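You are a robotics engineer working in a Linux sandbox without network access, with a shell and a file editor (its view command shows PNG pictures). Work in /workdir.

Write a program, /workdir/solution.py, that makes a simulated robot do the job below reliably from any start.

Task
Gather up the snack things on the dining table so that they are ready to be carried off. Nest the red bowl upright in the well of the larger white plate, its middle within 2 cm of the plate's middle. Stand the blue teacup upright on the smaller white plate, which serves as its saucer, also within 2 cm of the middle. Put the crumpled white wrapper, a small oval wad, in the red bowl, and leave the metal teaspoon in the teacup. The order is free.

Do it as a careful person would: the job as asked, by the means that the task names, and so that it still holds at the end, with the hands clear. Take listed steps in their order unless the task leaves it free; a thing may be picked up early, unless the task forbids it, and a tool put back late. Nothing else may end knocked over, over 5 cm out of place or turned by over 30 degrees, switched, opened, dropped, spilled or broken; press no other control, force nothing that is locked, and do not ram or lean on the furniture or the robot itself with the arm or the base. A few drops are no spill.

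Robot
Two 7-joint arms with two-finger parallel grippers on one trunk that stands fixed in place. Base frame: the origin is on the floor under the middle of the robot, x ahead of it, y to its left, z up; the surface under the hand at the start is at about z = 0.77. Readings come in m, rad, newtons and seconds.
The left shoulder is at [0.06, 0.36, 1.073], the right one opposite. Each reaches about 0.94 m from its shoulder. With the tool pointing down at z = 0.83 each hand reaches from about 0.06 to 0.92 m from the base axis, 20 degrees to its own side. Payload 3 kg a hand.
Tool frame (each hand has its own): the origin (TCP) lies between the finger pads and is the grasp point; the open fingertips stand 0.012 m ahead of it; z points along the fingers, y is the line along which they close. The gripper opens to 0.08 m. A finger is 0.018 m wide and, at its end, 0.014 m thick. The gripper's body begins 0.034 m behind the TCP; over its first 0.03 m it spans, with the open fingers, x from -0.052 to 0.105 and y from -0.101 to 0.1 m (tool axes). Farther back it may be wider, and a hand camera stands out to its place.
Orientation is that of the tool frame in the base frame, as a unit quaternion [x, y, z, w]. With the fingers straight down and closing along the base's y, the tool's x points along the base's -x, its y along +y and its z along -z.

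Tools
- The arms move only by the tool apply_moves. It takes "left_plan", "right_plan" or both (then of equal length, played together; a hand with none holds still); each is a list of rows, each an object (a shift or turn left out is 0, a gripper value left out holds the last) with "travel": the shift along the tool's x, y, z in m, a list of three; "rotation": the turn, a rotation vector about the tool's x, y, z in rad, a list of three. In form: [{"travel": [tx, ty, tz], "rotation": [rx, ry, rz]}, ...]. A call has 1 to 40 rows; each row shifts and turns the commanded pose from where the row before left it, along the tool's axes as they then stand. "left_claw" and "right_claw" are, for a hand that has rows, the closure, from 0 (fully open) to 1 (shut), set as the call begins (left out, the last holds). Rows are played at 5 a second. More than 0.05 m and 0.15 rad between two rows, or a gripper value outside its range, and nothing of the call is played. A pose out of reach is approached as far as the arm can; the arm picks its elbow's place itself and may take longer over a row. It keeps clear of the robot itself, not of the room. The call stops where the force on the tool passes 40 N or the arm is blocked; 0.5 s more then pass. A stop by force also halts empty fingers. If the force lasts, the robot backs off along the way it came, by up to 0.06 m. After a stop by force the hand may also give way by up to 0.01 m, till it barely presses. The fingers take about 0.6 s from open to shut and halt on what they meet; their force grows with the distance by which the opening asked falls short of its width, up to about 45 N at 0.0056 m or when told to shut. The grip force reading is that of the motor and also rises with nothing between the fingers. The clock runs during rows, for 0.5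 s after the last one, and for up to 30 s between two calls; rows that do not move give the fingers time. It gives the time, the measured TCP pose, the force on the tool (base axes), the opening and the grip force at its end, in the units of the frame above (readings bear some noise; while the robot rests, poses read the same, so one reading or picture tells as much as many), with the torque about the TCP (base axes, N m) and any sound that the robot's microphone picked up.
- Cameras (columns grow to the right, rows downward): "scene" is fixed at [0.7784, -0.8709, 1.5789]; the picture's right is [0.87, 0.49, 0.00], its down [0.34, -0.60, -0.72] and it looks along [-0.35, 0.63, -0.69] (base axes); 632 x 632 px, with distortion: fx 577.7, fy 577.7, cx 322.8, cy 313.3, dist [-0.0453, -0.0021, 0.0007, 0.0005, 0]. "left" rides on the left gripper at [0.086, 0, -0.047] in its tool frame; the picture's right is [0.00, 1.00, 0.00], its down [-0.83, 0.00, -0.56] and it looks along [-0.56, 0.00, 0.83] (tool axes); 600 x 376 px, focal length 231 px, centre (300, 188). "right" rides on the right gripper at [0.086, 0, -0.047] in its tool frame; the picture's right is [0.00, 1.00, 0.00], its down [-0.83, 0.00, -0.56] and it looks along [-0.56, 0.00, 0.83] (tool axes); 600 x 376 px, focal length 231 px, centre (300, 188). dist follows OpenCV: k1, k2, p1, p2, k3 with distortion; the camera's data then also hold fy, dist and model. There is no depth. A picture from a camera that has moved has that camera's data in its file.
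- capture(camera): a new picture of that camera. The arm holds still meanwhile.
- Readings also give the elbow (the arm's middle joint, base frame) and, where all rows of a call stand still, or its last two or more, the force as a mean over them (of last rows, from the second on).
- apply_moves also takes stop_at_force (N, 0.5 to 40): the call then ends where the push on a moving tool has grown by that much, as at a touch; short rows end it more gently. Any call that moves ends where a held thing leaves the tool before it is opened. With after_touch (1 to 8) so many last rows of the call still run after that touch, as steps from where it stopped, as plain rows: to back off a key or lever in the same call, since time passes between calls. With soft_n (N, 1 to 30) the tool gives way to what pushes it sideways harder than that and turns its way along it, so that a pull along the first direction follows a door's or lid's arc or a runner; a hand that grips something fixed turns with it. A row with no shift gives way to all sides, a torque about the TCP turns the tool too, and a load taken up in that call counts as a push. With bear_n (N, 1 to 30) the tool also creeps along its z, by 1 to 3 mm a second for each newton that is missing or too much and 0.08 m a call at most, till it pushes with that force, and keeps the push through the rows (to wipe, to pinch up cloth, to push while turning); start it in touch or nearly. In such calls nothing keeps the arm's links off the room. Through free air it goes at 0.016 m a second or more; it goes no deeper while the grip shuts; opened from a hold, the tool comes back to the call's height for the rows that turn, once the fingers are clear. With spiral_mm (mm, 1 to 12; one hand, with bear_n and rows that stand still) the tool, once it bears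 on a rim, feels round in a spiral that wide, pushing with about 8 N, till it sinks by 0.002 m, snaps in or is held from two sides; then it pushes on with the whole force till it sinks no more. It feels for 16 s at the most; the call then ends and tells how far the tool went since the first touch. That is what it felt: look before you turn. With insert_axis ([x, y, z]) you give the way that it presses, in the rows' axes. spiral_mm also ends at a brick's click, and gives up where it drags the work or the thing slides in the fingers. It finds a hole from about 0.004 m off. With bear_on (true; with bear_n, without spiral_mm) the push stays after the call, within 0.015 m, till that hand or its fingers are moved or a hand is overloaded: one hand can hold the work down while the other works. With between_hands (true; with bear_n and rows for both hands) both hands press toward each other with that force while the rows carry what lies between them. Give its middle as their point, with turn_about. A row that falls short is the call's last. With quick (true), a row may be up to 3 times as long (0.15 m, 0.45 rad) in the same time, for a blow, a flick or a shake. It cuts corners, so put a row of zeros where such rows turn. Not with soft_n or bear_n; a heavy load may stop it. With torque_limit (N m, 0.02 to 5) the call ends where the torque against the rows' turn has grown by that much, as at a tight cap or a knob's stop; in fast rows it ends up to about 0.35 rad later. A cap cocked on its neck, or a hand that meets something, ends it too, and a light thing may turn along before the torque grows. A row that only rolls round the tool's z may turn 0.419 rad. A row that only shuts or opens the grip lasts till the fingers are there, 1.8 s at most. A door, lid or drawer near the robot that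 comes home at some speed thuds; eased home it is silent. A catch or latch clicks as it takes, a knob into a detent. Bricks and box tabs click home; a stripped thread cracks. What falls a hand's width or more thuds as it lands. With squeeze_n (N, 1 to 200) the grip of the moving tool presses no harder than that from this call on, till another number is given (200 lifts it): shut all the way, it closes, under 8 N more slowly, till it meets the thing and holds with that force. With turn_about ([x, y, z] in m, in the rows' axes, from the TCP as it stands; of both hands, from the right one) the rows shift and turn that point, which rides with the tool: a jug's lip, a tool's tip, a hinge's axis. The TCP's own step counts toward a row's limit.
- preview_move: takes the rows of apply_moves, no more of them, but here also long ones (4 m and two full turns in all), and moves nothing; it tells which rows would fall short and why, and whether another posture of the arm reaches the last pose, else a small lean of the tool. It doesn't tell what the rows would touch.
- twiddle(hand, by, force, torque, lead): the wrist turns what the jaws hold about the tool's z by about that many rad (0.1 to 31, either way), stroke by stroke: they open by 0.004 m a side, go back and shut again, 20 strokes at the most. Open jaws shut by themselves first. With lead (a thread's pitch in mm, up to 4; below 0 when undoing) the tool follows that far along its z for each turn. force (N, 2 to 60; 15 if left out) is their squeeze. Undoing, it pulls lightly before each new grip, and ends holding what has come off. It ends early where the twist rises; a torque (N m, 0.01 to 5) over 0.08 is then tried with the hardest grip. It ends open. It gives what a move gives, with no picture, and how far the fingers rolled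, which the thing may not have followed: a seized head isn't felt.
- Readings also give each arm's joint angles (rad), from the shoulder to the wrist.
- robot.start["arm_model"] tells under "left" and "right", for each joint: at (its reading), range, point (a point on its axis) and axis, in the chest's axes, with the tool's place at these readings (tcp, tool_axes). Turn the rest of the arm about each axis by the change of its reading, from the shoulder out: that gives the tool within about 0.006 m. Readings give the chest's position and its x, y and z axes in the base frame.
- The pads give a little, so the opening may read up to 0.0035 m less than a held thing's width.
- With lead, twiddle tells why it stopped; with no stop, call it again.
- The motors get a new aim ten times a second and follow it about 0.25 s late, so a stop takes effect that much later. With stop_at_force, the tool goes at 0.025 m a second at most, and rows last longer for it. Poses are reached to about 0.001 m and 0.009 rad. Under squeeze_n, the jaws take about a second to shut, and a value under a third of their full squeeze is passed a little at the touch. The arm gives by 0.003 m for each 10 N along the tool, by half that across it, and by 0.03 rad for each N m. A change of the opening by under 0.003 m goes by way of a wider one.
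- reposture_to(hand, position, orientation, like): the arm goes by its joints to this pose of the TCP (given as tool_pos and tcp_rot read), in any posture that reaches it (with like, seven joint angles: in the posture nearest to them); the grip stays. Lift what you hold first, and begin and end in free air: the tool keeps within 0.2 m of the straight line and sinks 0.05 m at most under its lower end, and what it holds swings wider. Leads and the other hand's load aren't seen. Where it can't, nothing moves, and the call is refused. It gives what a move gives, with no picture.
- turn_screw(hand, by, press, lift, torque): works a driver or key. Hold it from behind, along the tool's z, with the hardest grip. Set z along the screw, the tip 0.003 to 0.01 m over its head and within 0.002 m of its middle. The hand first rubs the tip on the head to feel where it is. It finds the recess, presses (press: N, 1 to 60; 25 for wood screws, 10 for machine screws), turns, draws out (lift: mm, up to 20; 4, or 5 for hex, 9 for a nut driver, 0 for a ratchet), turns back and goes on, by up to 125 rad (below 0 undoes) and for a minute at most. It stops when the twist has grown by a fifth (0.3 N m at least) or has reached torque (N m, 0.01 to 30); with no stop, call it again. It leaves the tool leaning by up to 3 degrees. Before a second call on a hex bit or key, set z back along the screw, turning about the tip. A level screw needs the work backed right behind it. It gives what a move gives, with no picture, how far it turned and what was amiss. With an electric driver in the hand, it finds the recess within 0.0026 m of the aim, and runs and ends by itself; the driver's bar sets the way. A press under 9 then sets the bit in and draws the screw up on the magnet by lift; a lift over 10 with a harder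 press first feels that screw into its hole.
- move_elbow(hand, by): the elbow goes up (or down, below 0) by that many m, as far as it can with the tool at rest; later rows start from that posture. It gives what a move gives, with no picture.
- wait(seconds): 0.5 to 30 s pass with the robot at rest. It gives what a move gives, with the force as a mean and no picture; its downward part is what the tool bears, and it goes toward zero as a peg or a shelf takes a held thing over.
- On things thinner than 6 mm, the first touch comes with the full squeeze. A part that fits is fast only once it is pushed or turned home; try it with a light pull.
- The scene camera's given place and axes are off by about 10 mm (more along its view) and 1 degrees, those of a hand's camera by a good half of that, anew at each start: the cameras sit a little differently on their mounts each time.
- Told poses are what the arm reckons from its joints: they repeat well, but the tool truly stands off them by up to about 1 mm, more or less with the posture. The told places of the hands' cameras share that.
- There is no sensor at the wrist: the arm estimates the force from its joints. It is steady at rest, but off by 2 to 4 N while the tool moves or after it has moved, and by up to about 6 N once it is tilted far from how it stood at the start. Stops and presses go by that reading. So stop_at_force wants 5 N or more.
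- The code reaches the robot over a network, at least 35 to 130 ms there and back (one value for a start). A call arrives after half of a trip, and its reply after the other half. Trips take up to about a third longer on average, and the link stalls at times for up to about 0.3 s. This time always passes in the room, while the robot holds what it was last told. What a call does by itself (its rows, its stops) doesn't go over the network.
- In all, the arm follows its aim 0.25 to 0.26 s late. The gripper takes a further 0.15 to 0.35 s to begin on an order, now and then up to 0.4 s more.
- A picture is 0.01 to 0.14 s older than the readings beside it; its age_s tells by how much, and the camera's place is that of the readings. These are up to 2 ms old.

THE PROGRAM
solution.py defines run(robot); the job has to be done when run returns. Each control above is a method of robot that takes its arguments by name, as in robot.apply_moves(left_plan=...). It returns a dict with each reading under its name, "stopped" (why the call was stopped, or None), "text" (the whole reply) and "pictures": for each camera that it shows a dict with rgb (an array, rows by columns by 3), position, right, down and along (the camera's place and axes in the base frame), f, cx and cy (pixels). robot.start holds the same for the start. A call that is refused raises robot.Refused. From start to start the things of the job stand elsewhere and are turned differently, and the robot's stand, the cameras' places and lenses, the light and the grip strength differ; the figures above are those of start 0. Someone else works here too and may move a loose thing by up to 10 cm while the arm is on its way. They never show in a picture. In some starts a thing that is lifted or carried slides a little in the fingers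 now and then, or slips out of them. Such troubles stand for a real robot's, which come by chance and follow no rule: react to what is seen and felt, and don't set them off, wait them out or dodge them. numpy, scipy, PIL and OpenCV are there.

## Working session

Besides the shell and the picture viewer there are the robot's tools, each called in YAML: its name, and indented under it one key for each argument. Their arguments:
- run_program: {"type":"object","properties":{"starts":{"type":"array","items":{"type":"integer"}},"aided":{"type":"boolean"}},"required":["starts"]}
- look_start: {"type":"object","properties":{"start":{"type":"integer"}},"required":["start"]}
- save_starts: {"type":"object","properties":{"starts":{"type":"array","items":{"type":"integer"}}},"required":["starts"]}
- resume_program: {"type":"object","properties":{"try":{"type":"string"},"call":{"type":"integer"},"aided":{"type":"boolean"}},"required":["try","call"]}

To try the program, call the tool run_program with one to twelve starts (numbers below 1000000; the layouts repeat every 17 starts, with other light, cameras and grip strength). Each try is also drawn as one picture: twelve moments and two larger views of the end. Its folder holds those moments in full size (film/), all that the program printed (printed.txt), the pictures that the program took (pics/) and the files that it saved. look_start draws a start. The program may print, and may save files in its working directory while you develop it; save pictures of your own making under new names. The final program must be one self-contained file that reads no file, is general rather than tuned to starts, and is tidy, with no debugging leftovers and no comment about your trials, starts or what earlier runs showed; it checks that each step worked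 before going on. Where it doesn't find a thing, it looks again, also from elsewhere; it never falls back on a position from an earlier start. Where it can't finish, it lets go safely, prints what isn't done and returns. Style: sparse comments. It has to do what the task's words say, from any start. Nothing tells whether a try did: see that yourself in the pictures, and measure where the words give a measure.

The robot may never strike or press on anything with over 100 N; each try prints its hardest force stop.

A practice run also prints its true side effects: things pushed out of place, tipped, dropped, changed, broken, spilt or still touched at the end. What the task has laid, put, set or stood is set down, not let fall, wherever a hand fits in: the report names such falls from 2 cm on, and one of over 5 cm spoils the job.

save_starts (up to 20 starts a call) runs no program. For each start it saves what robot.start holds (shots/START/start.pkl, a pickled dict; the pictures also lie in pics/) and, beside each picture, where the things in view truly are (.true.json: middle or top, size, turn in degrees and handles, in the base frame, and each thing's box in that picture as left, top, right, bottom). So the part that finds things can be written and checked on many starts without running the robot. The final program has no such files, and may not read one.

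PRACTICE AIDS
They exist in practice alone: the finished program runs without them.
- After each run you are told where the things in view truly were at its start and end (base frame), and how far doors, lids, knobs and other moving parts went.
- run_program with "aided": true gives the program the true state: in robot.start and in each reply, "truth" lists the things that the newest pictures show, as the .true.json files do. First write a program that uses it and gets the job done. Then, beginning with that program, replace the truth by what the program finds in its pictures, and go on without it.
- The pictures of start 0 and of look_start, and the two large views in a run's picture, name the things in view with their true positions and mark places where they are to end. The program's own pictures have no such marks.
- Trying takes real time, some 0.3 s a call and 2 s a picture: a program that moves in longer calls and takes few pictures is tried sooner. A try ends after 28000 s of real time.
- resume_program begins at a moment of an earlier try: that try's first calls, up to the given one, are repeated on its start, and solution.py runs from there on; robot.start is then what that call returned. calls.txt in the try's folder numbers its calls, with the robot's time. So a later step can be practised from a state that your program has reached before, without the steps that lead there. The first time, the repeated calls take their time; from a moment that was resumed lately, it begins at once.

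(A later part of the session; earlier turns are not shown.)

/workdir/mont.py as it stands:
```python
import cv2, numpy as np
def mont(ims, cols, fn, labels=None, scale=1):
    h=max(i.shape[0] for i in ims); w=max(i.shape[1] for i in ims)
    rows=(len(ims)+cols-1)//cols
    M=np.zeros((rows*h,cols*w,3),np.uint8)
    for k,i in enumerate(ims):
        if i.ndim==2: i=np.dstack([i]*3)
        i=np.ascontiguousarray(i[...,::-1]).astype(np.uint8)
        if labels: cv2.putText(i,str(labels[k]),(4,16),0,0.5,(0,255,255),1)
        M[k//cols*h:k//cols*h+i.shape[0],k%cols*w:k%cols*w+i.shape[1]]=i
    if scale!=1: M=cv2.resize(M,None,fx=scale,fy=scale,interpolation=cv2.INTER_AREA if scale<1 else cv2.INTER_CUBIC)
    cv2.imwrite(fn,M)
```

View /workdir/v/a.png

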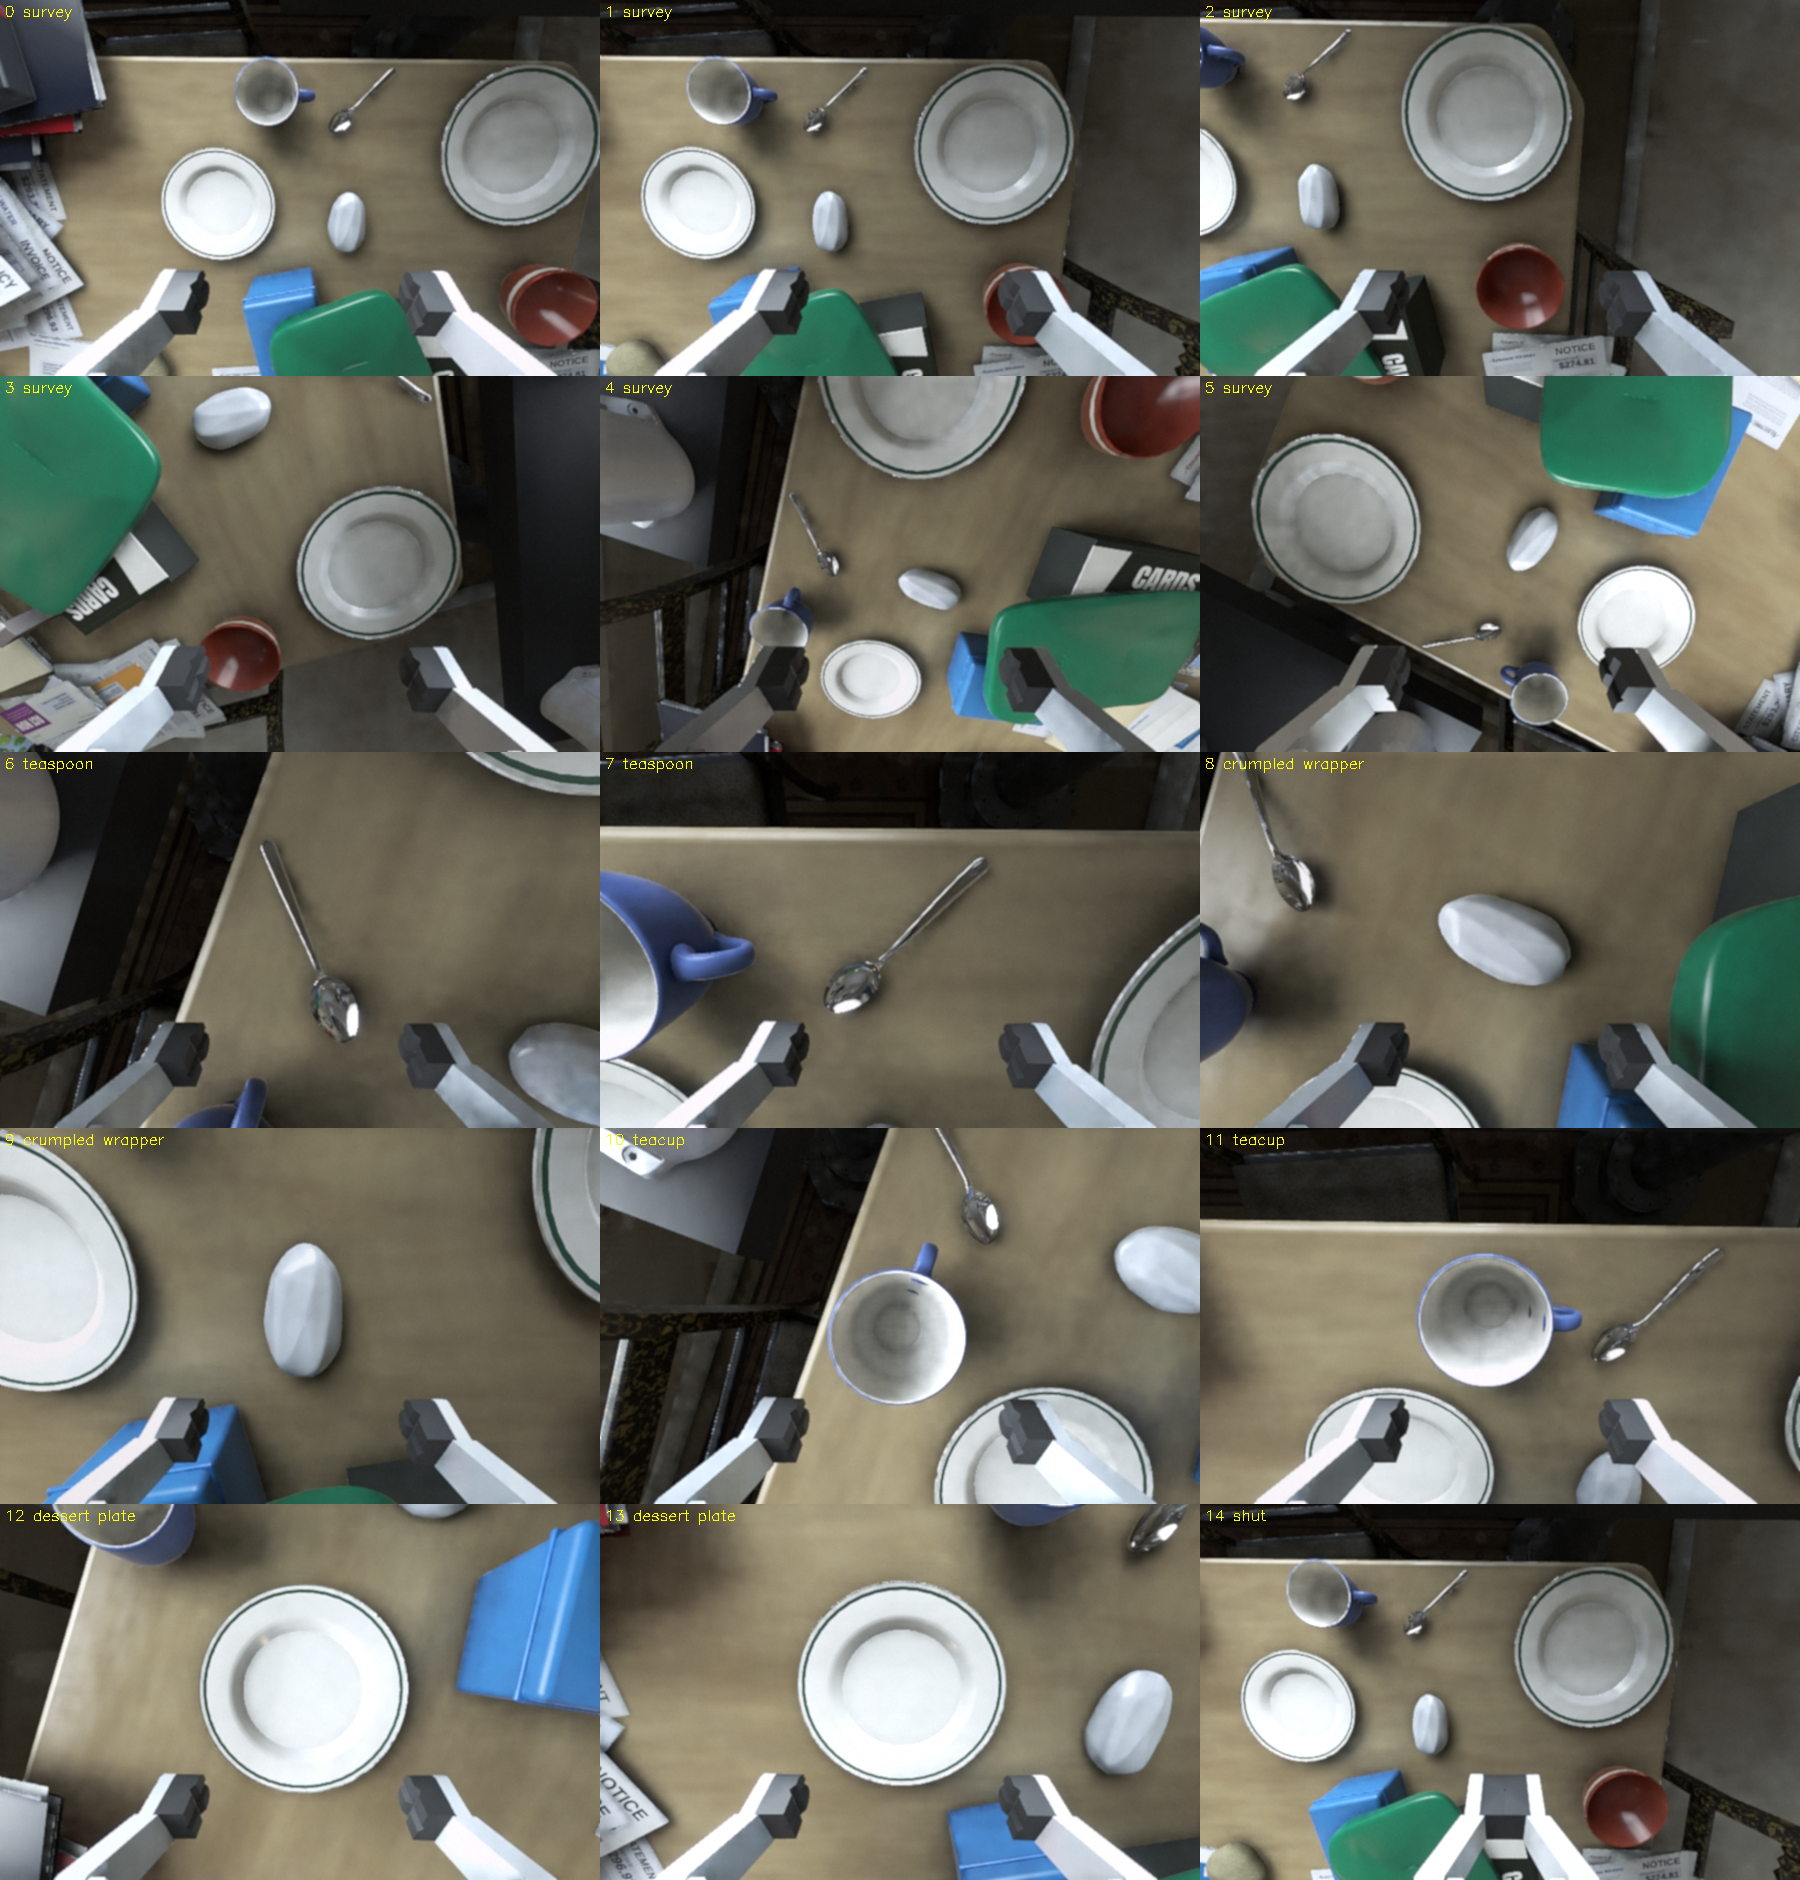

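View /workdir/v/b.png

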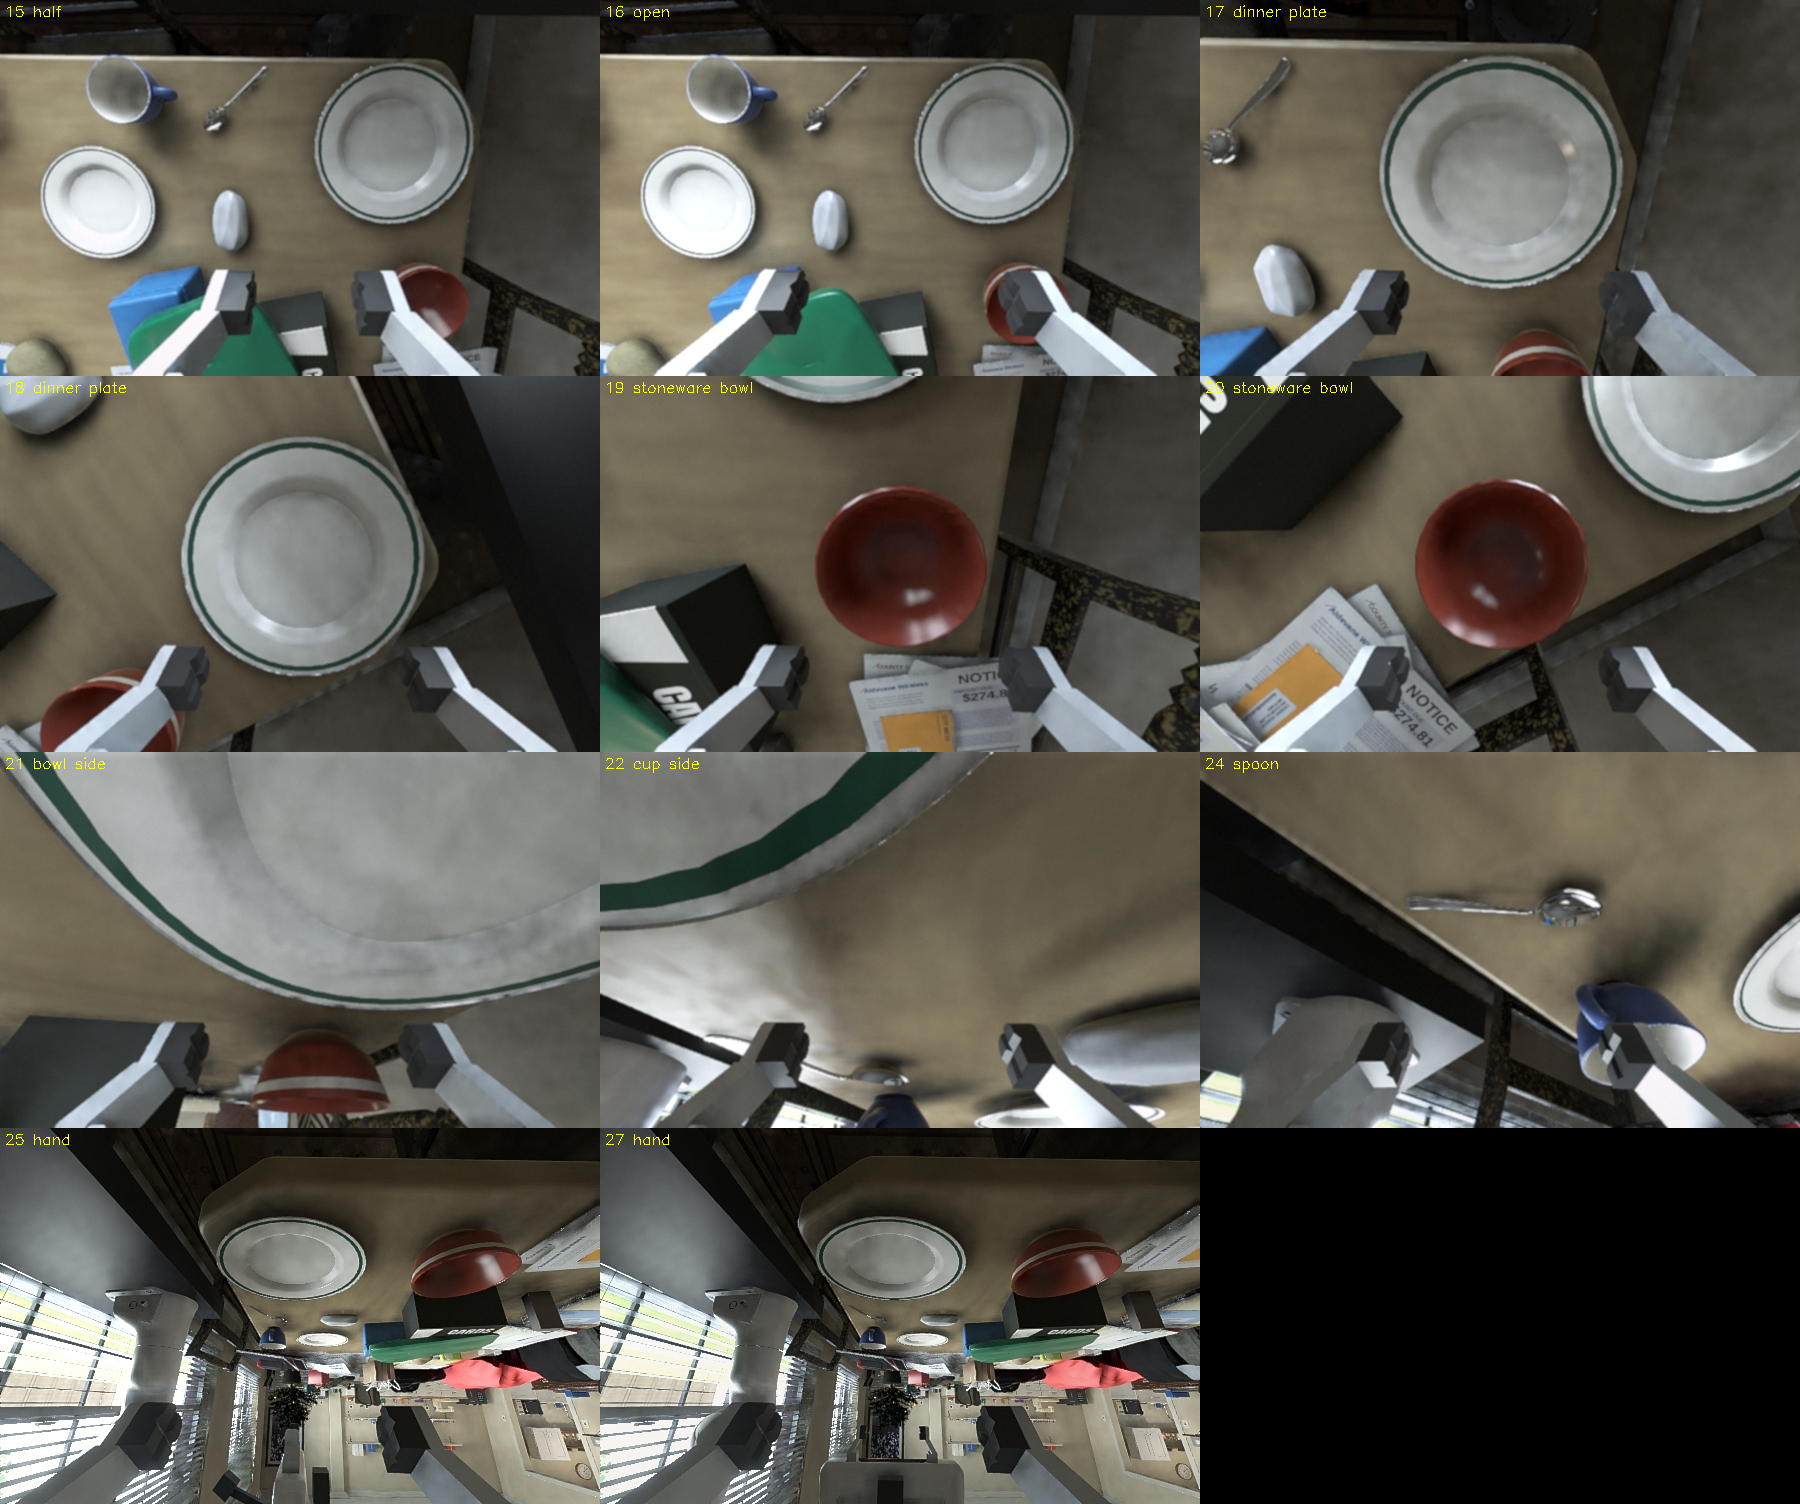

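```bash
cd /workdir; cat > geo.py <<'EOF'
import pickle, numpy as np, cv2
from scipy.spatial.transform import Rotation as Rot
from scipy.optimize import least_squares
from scipy.ndimage import map_coordinates, gaussian_filter1d
from mont import mont
P=pickle.load(open('runs/003_start0/pics.pkl','rb'))
class V:
    def __init__(s,pic):
        s.rgb=pic['rgb']; s.p0=np.array(pic['position']); s.R0=np.c_[pic['right'],pic['down'],pic['along']]; s.f=pic['f']; s.c=np.array([pic['cx'],pic['cy']]); s.set(np.zeros(6))
    def set(s,m): s.R=s.R0@Rot.from_rotvec(m[:3]).as_matrix(); s.p=s.p0+s.R0@m[3:6]
    def proj(s,X):
        q=(X-s.p)@s.R; return q[...,:2]/np.maximum(q[...,2:],1e-3)*s.f+s.c-0.5
    def hit(s,uv,z):
        d=np.c_[(uv+0.5-s.c)/s.f,np.ones(len(uv))]@s.R.T; return s.p+d*((z-s.p[2])/d[:,2])[:,None]
    def samp(s,img,X):
        uv=s.proj(X); return map_coordinates(img,[uv[...,1],uv[...,0]],order=1,cval=np.nan)
VS=[V(p[2]) for p in P]
def ringpts(v,c,r,z,w,kind):
    a=np.linspace(0,2*np.pi,90,endpoint=False); d=np.linspace(-w,w,41)
    X=np.stack([c[0]+np.cos(a)[:,None]*(r+d),c[1]+np.sin(a)[:,None]*(r+d),np.full((90,41),z)],-1)
    f=v.rgb.astype(np.float32)+5
    if kind=='ring':
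        I=v.samp(np.log(f[...,0]),X); s=gaussian_filter1d(I,2.5,axis=1,order=2)
    elif kind=='cup':
        I=v.samp(np.log(f[...,2]/f[...,0]),X); s=-gaussian_filter1d(I,2,axis=1,order=2)
    else:
        I=v.samp(np.log(f[...,0]/f[...,1]),X); s=-gaussian_filter1d(I,2,axis=1,order=1)
    ok=np.isfinite(s).all(1); s=np.nan_to_num(s); k=s[:,3:-3].argmax(1)+3; i=np.arange(90)
    y0,y1,y2=s[i,k-1],s[i,k],s[i,k+1]; off=np.clip(0.5*(y0-y2)/np.minimum(y0-2*y1+y2,-1e-9),-1,1)
    rr=r+d[k]+off*(d[1]-d[0]); uv=v.proj(np.c_[c[0]+np.cos(a)*rr,c[1]+np.sin(a)*rr,np.full(90,z)])
    ok&=(uv[:,1]<262)&(y1>0.3*np.percentile(y1,80))
    return uv[ok]
if __name__=='__main__':
    C=np.array([[0.411,-0.105,0.793,0.117],[0.51,-0.59,0.789,0.089]]); m=np.zeros(6)
    use=[[0,1,2,3,4,5,14,17,18],[0,1,4,5,12,13,14]]
    for w in [0.012,0.008,0.006,0.006]:
        obs=[(j,i,ringpts(VS[i],C[j],C[j,3],C[j,2],w,'ring')) for j in range(2) for i in use[j]]
        def res(x):
            for v in VS: v.set(x[:6])
            C=x[6:].reshape(2,4)
            return np.concatenate([np.hypot(*(VS[i].hit(uv,C[j,2])[:,:2]-C[j,:2]).T)-C[j,3] for j,i,uv in obs])*1000
        o=least_squares(res,np.r_[m,C.ravel()],loss='soft_l1',f_scale=0.5,x_scale=0.01); m=o.x[:6]; C=o.x[6:].reshape(2,4); r=res(o.x)
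        print(np.round(m,4),np.round(C,4).tolist(),np.median(abs(r)))
    for j,i,uv in obs:
        h=VS[i].hit(uv,C[j,2])[:,:2]
        o=least_squares(lambda x:(np.hypot(*(h-x[:2]).T)-x[2])*1000,C[j,[0,1,3]],loss='soft_l1',f_scale=.5); print(j,i,len(uv),np.round((o.x-C[j,[0,1,3]])*1000,2),np.round(np.median(abs(o.fun)),2))
    np.save('m0.npy',m)
    for name,c,kind,views in [('cup',np.array([0.34,-0.501,0.831,0.042]),'cup',[0,1,10,11,14]),('bowl',np.array([0.66,-0.05,0.832,0.064]),'bowl',[19,20,2])]:
        for w in [0.008,0.005,0.005]:
            obs=[(i,ringpts(VS[i],c,c[3],c[2],w,kind)) for i in views]
            o=least_squares(lambda c:np.concatenate([np.hypot(*(VS[i].hit(uv,c[2])[:,:2]-c[:2]).T)-c[3] for i,uv in obs])*1000,c,loss='soft_l1',f_scale=.5,x_scale=0.01); c=o.x
        print(name,np.round(c,4),np.median(abs(o.fun)))
        if name=='bowl':
            h=np.vstack([VS[i].hit(uv,c[2])[:,:2]-c[:2] for i,uv in obs[:2]]); a=np.degrees(np.arctan2(h[:,1],h[:,0]))%360; r=np.hypot(*h.T)
            print([round(float(np.median(r[(a>=k)&(a<k+20)])),4) for k in range(0,360,20)])
EOF
python3 geo.py
```

```text
[-0.0022  0.0005 -0.0115 -0.0021 -0.0003  0.0035] [[0.4116, -0.1049, 0.7899, 0.1169], [0.5135, -0.5899, 0.7795, 0.0931]] 0.41190902897946663
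[-0.0024  0.0006 -0.0118 -0.0022 -0.0004  0.0035] [[0.4115, -0.1049, 0.7898, 0.117], [0.5131, -0.59, 0.7784, 0.0934]] 0.39628804029633036
[-0.0034  0.0006 -0.0114 -0.0022 -0.0008  0.0035] [[0.4116, -0.1048, 0.7896, 0.117], [0.513, -0.5901, 0.7784, 0.0934]] 0.4566545909500744
[-0.0034  0.0007 -0.0114 -0.0022 -0.0008  0.0033] [[0.4116, -0.1049, 0.7899, 0.117], [0.513, -0.5901, 0.7786, 0.0934]] 0.46401928104838897
0 0 88 [0.16 0.33 0.07] 0.26
0 1 90 [ 0.07  0.2  -0.  ] 0.18
0 2 90 [-0.63  0.18  0.04] 0.17
0 3 90 [ 0.32 -0.09 -0.08] 0.21
0 4 42 [ 0.05 -0.14  0.01] 0.09
0 5 90 [ 0.22 -0.27  0.11] 0.14
0 14 90 [-0.06  0.23  0.  ] 0.17
0 17 69 [-0.3  -0.81 -0.36] 0.6
0 18 67 [-0.57 -0.53 -0.3 ] 0.49
1 0 90 [2.38 1.87 1.19] 1.35
1 1 90 [ 0.64 -0.87  1.25] 1.23
1 4 0 [0. 0. 0.] nan
1 5 55 [-0.45  0.28  0.41] 0.89
1 12 70 [-1.47 -0.46 -0.51] 0.06
1 13 73 [-0.53  0.17 -0.61] 0.08
1 14 90 [ 0.32 -0.97  1.26] 1.18
cup [ 0.3405 -0.4997  0.8297  0.044 ] 0.4228342383592251
bowl [ 0.6602 -0.0499  0.8356  0.0642] 0.726253007117865
[0.0641, 0.0647, 0.0641, 0.0638, 0.0642, 0.0645, 0.0643, 0.0647, 0.0652, 0.0632, 0.0627, 0.0633, 0.0652, 0.0648, 0.0645, 0.064, 0.0641, 0.0639]
numpy/_core/fromnumeric.py:3860: RuntimeWarning: Mean of empty slice.
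  return _methods._mean(a, axis=axis, dtype=dtype,
numpy/_core/_methods.py:144: RuntimeWarning: invalid value encountered in scalar divide
  ret = ret.dtype.type(ret / rcount)
```

```bash
cd /workdir; python3 -c "
from geo import *
def crop(i,x0,y0,x1,y1,s,flip=False):
    a=VS[i].rgb[y0:y1,x0:x1]
    a=(255*(a/255.)**0.7).astype(np.uint8)
    if flip: a=a[::-1,::-1]
    return cv2.resize(a,None,fx=s,fy=s,interpolation=cv2.INTER_CUBIC)
mont([crop(22,90,266,330,376,3.3,True),crop(21,220,266,420,376,4,True),crop(24,190,110,430,200,3.3),crop(7,0,100,200,320,2),crop(25,200,296,360,376,5,True),crop(27,200,296,400,376,4,True),crop(26,230,0,560,200,2.2),crop(28,230,0,560,200,2.2)],2,'v/a.png')
"
```

```text
(no output)
```

View /workdir/v/a.png

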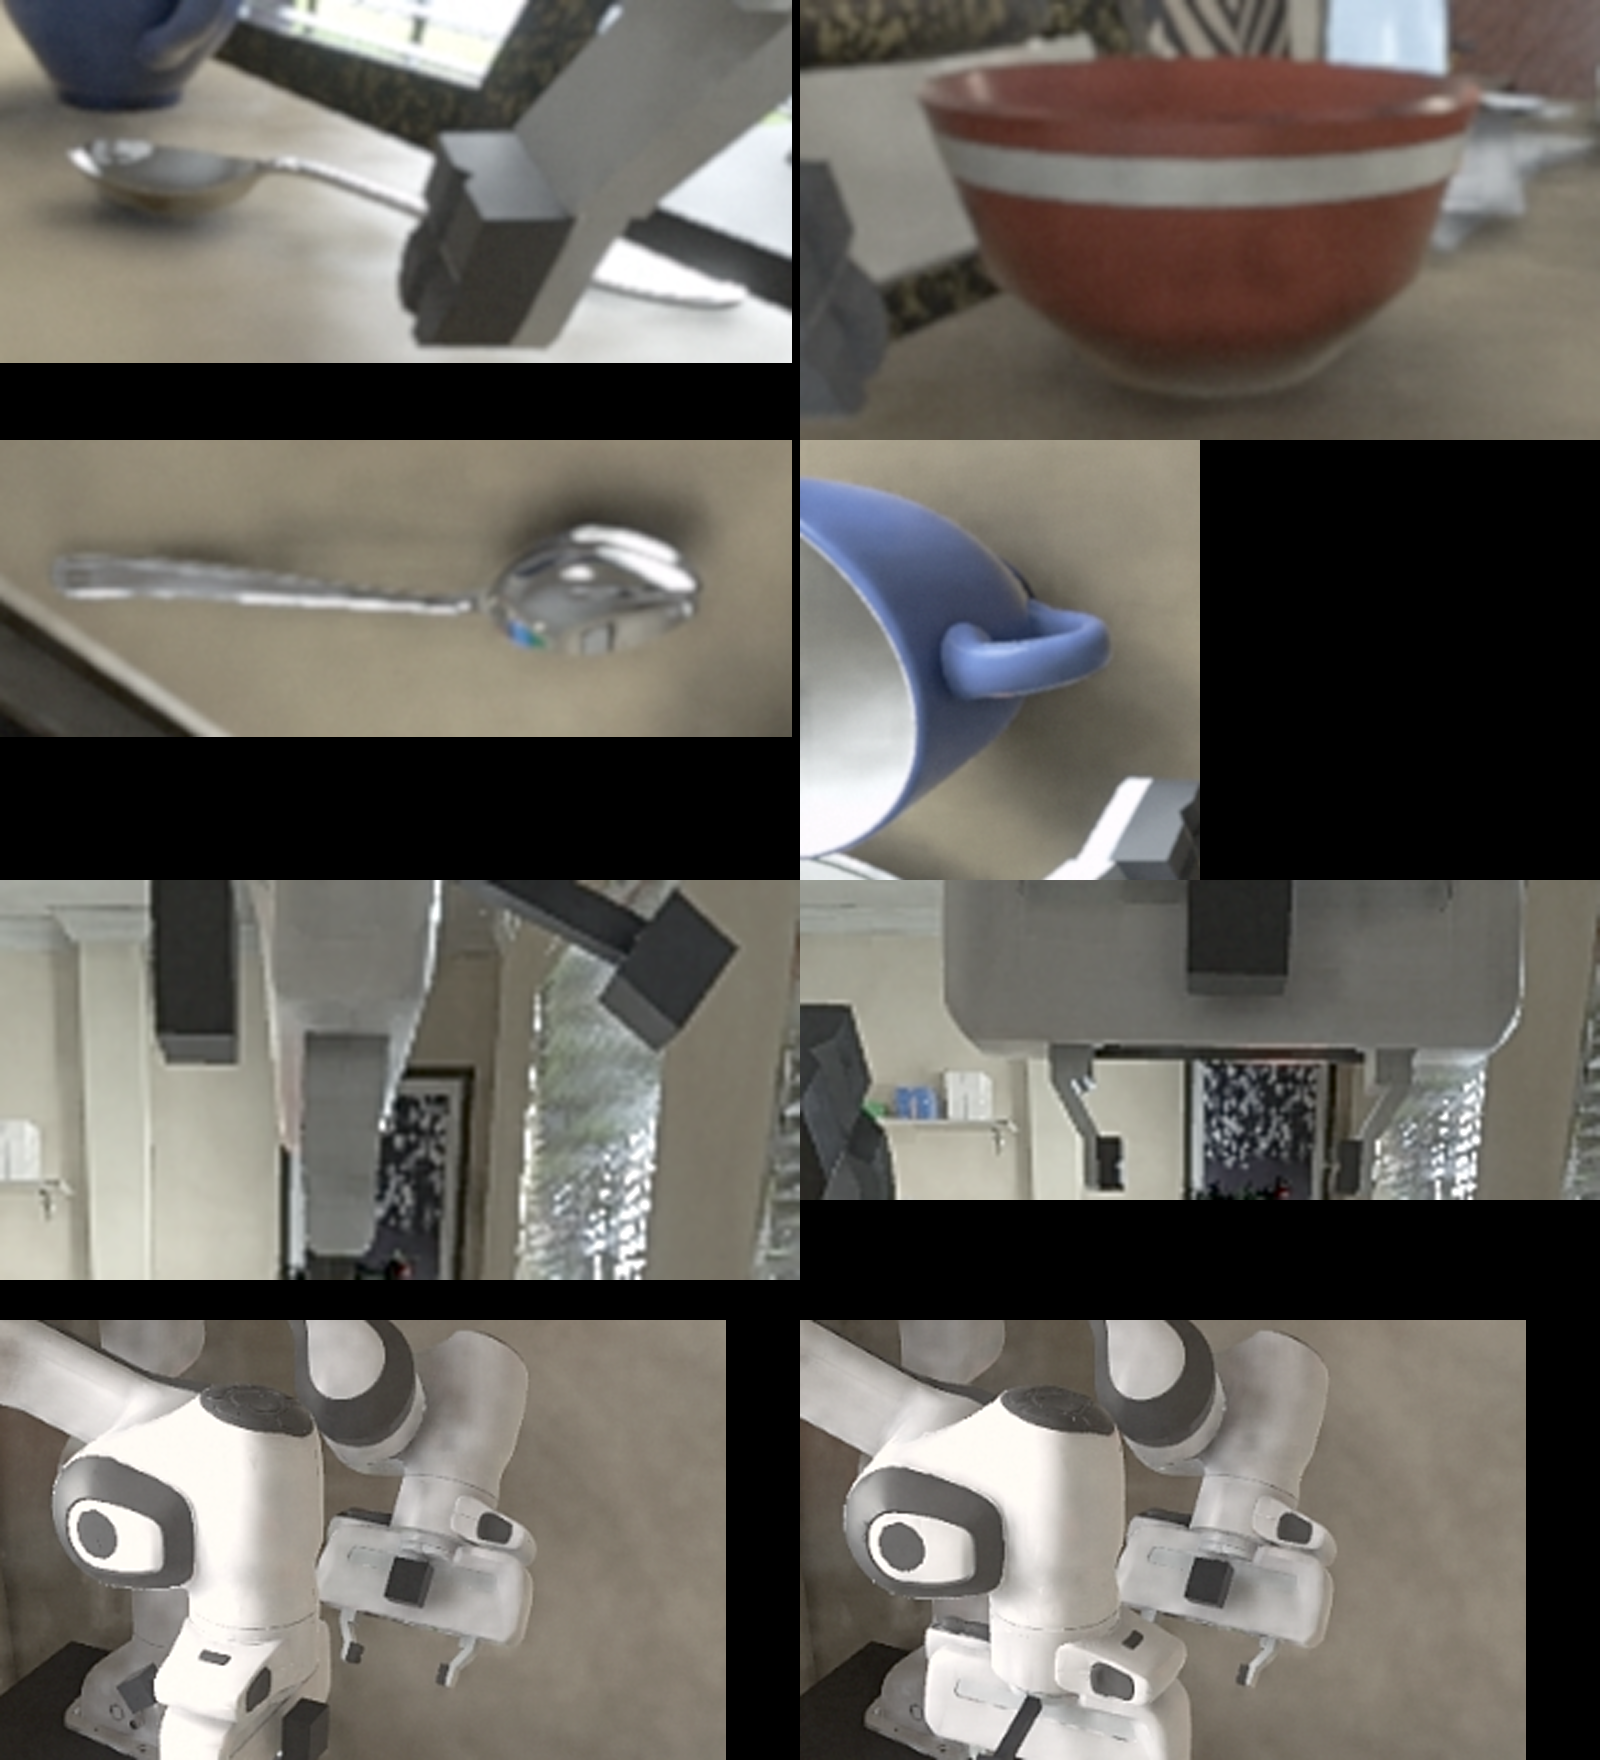

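```bash
cd /workdir; cat > ov.py <<'EOF'
from geo import *
m=np.load('m0.npy')
for v,p in zip(VS,P):
    if p[1]=='right': v.set(m)
def show(i,lines,s=4,pad=12,flip=True):
    v=VS[i]; uv=[v.proj(l) for l in lines]; A=np.vstack(uv)
    x0,y0=np.maximum(A.min(0)-pad,0).astype(int); x1,y1=(A.max(0)+pad).astype(int)
    a=(255*(v.rgb[y0:y1,x0:x1]/255.)**0.7).astype(np.uint8); a=cv2.resize(a,None,fx=s,fy=s,interpolation=cv2.INTER_CUBIC)
    for u in uv: cv2.polylines(a,[(((u-[x0,y0]+0.5)*s-0.5)*16).astype(np.int32)],False,(0,255,0),1,cv2.LINE_AA,4)
    return a[::-1,::-1] if flip else a
def prof(v,c,pr):
    d=np.array(c[:2])-v.p[:2]; d/=np.linalg.norm(d); n=np.array([-d[1],d[0]]); D=np.linalg.norm(np.array(c[:2])-v.p[:2])
    a=np.linspace(0,2*np.pi,60)
    return [np.c_[c[0]+r*np.cos(a),c[1]+r*np.sin(a),np.full(60,0.77+z)] for r,z in pr]
bowl=[(0.065,0.063),(0.0595,0.046),(0.053,0.031),(0.044,0.018),(0.033,0.007),(0.028,0)]
cup=[(0.043,0.062),(0.0415,0.046),(0.0385,0.032),(0.033,0.018),(0.024,0.006),(0.022,0)]
def box(lo,hi,p,R):
    c=np.array([[x,y,z] for x in (lo[0],hi[0]) for y in (lo[1],hi[1]) for z in (lo[2],hi[2])])@R.T+p
    return [c[[0,1,3,2,0,4,5,7,6,4]],c[[1,5]],c[[2,6]],c[[3,7]]]
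def hand(i):
    r=P[i][3]; p=np.array(r['right_tool_pos']); R=Rot.from_quat(r['right_tcp_rot']).as_matrix()
    return box([-.02,-.101,-.06],[.02,.1,-.036],p,R)+box([-.052,-.016,-.09],[-.03,.016,-.04],p,R)+box([.073,-.021,-.07],[.105,.021,-.038],p,R)+box([-.009,.04,-.008],[.009,.054,.012],p,R)+box([-.009,-.054,-.008],[.009,-.04,.012],p,R)
# spoon axis: triangulate along its vertical plane
c=np.array([0.338,-0.356]); d=np.array([np.cos(np.radians(-47)),np.sin(np.radians(-47))])
sp=[(-0.07,0.002),(-0.05,0.002),(-0.03,0.005),(-0.01,0.009),(0.01,0.0125),(0.022,0.013),(0.07,0.013)]
S=np.array([[*(c+d*s),0.77+z] for s,z in sp]); G=np.array([[*(c+d*s),0.77] for s,z in sp])
ims=[show(21,prof(VS[21],[0.66,-0.05],bowl),4.5),show(22,prof(VS[22],[0.34,-0.5],cup)+[S,G],3),show(7,prof(VS[7],[0.34,-0.5],cup),2.2,flip=False),show(24,prof(VS[24],[0.34,-0.5],cup)+[S,G],2),show(25,hand(25),4),show(27,hand(27),4)]
mont(ims,2,'v/a.png')
# spoon top view
v=VS[6]; s,t=np.meshgrid(np.arange(-.08,.08,.0002),np.arange(-.02,.02,.0002)); z=np.interp(s,*np.array(sp).T)+0.77
X=np.stack([c[0]+d[0]*s-d[1]*t,c[1]+d[1]*s+d[0]*t,z],-1)
ims=[]
for i in [6,7,24,11]:
    a=np.nan_to_num(np.dstack([VS[i].samp(VS[i].rgb[...,k].astype(float),X) for k in range(3)])).astype(np.uint8); a[100,::4]=(0,255,0); a[::6,::50]=(0,255,0); ims.append(a)
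mont(ims,2,'v/b.png')
EOF
python3 ov.py
```

```text
(no output)
```

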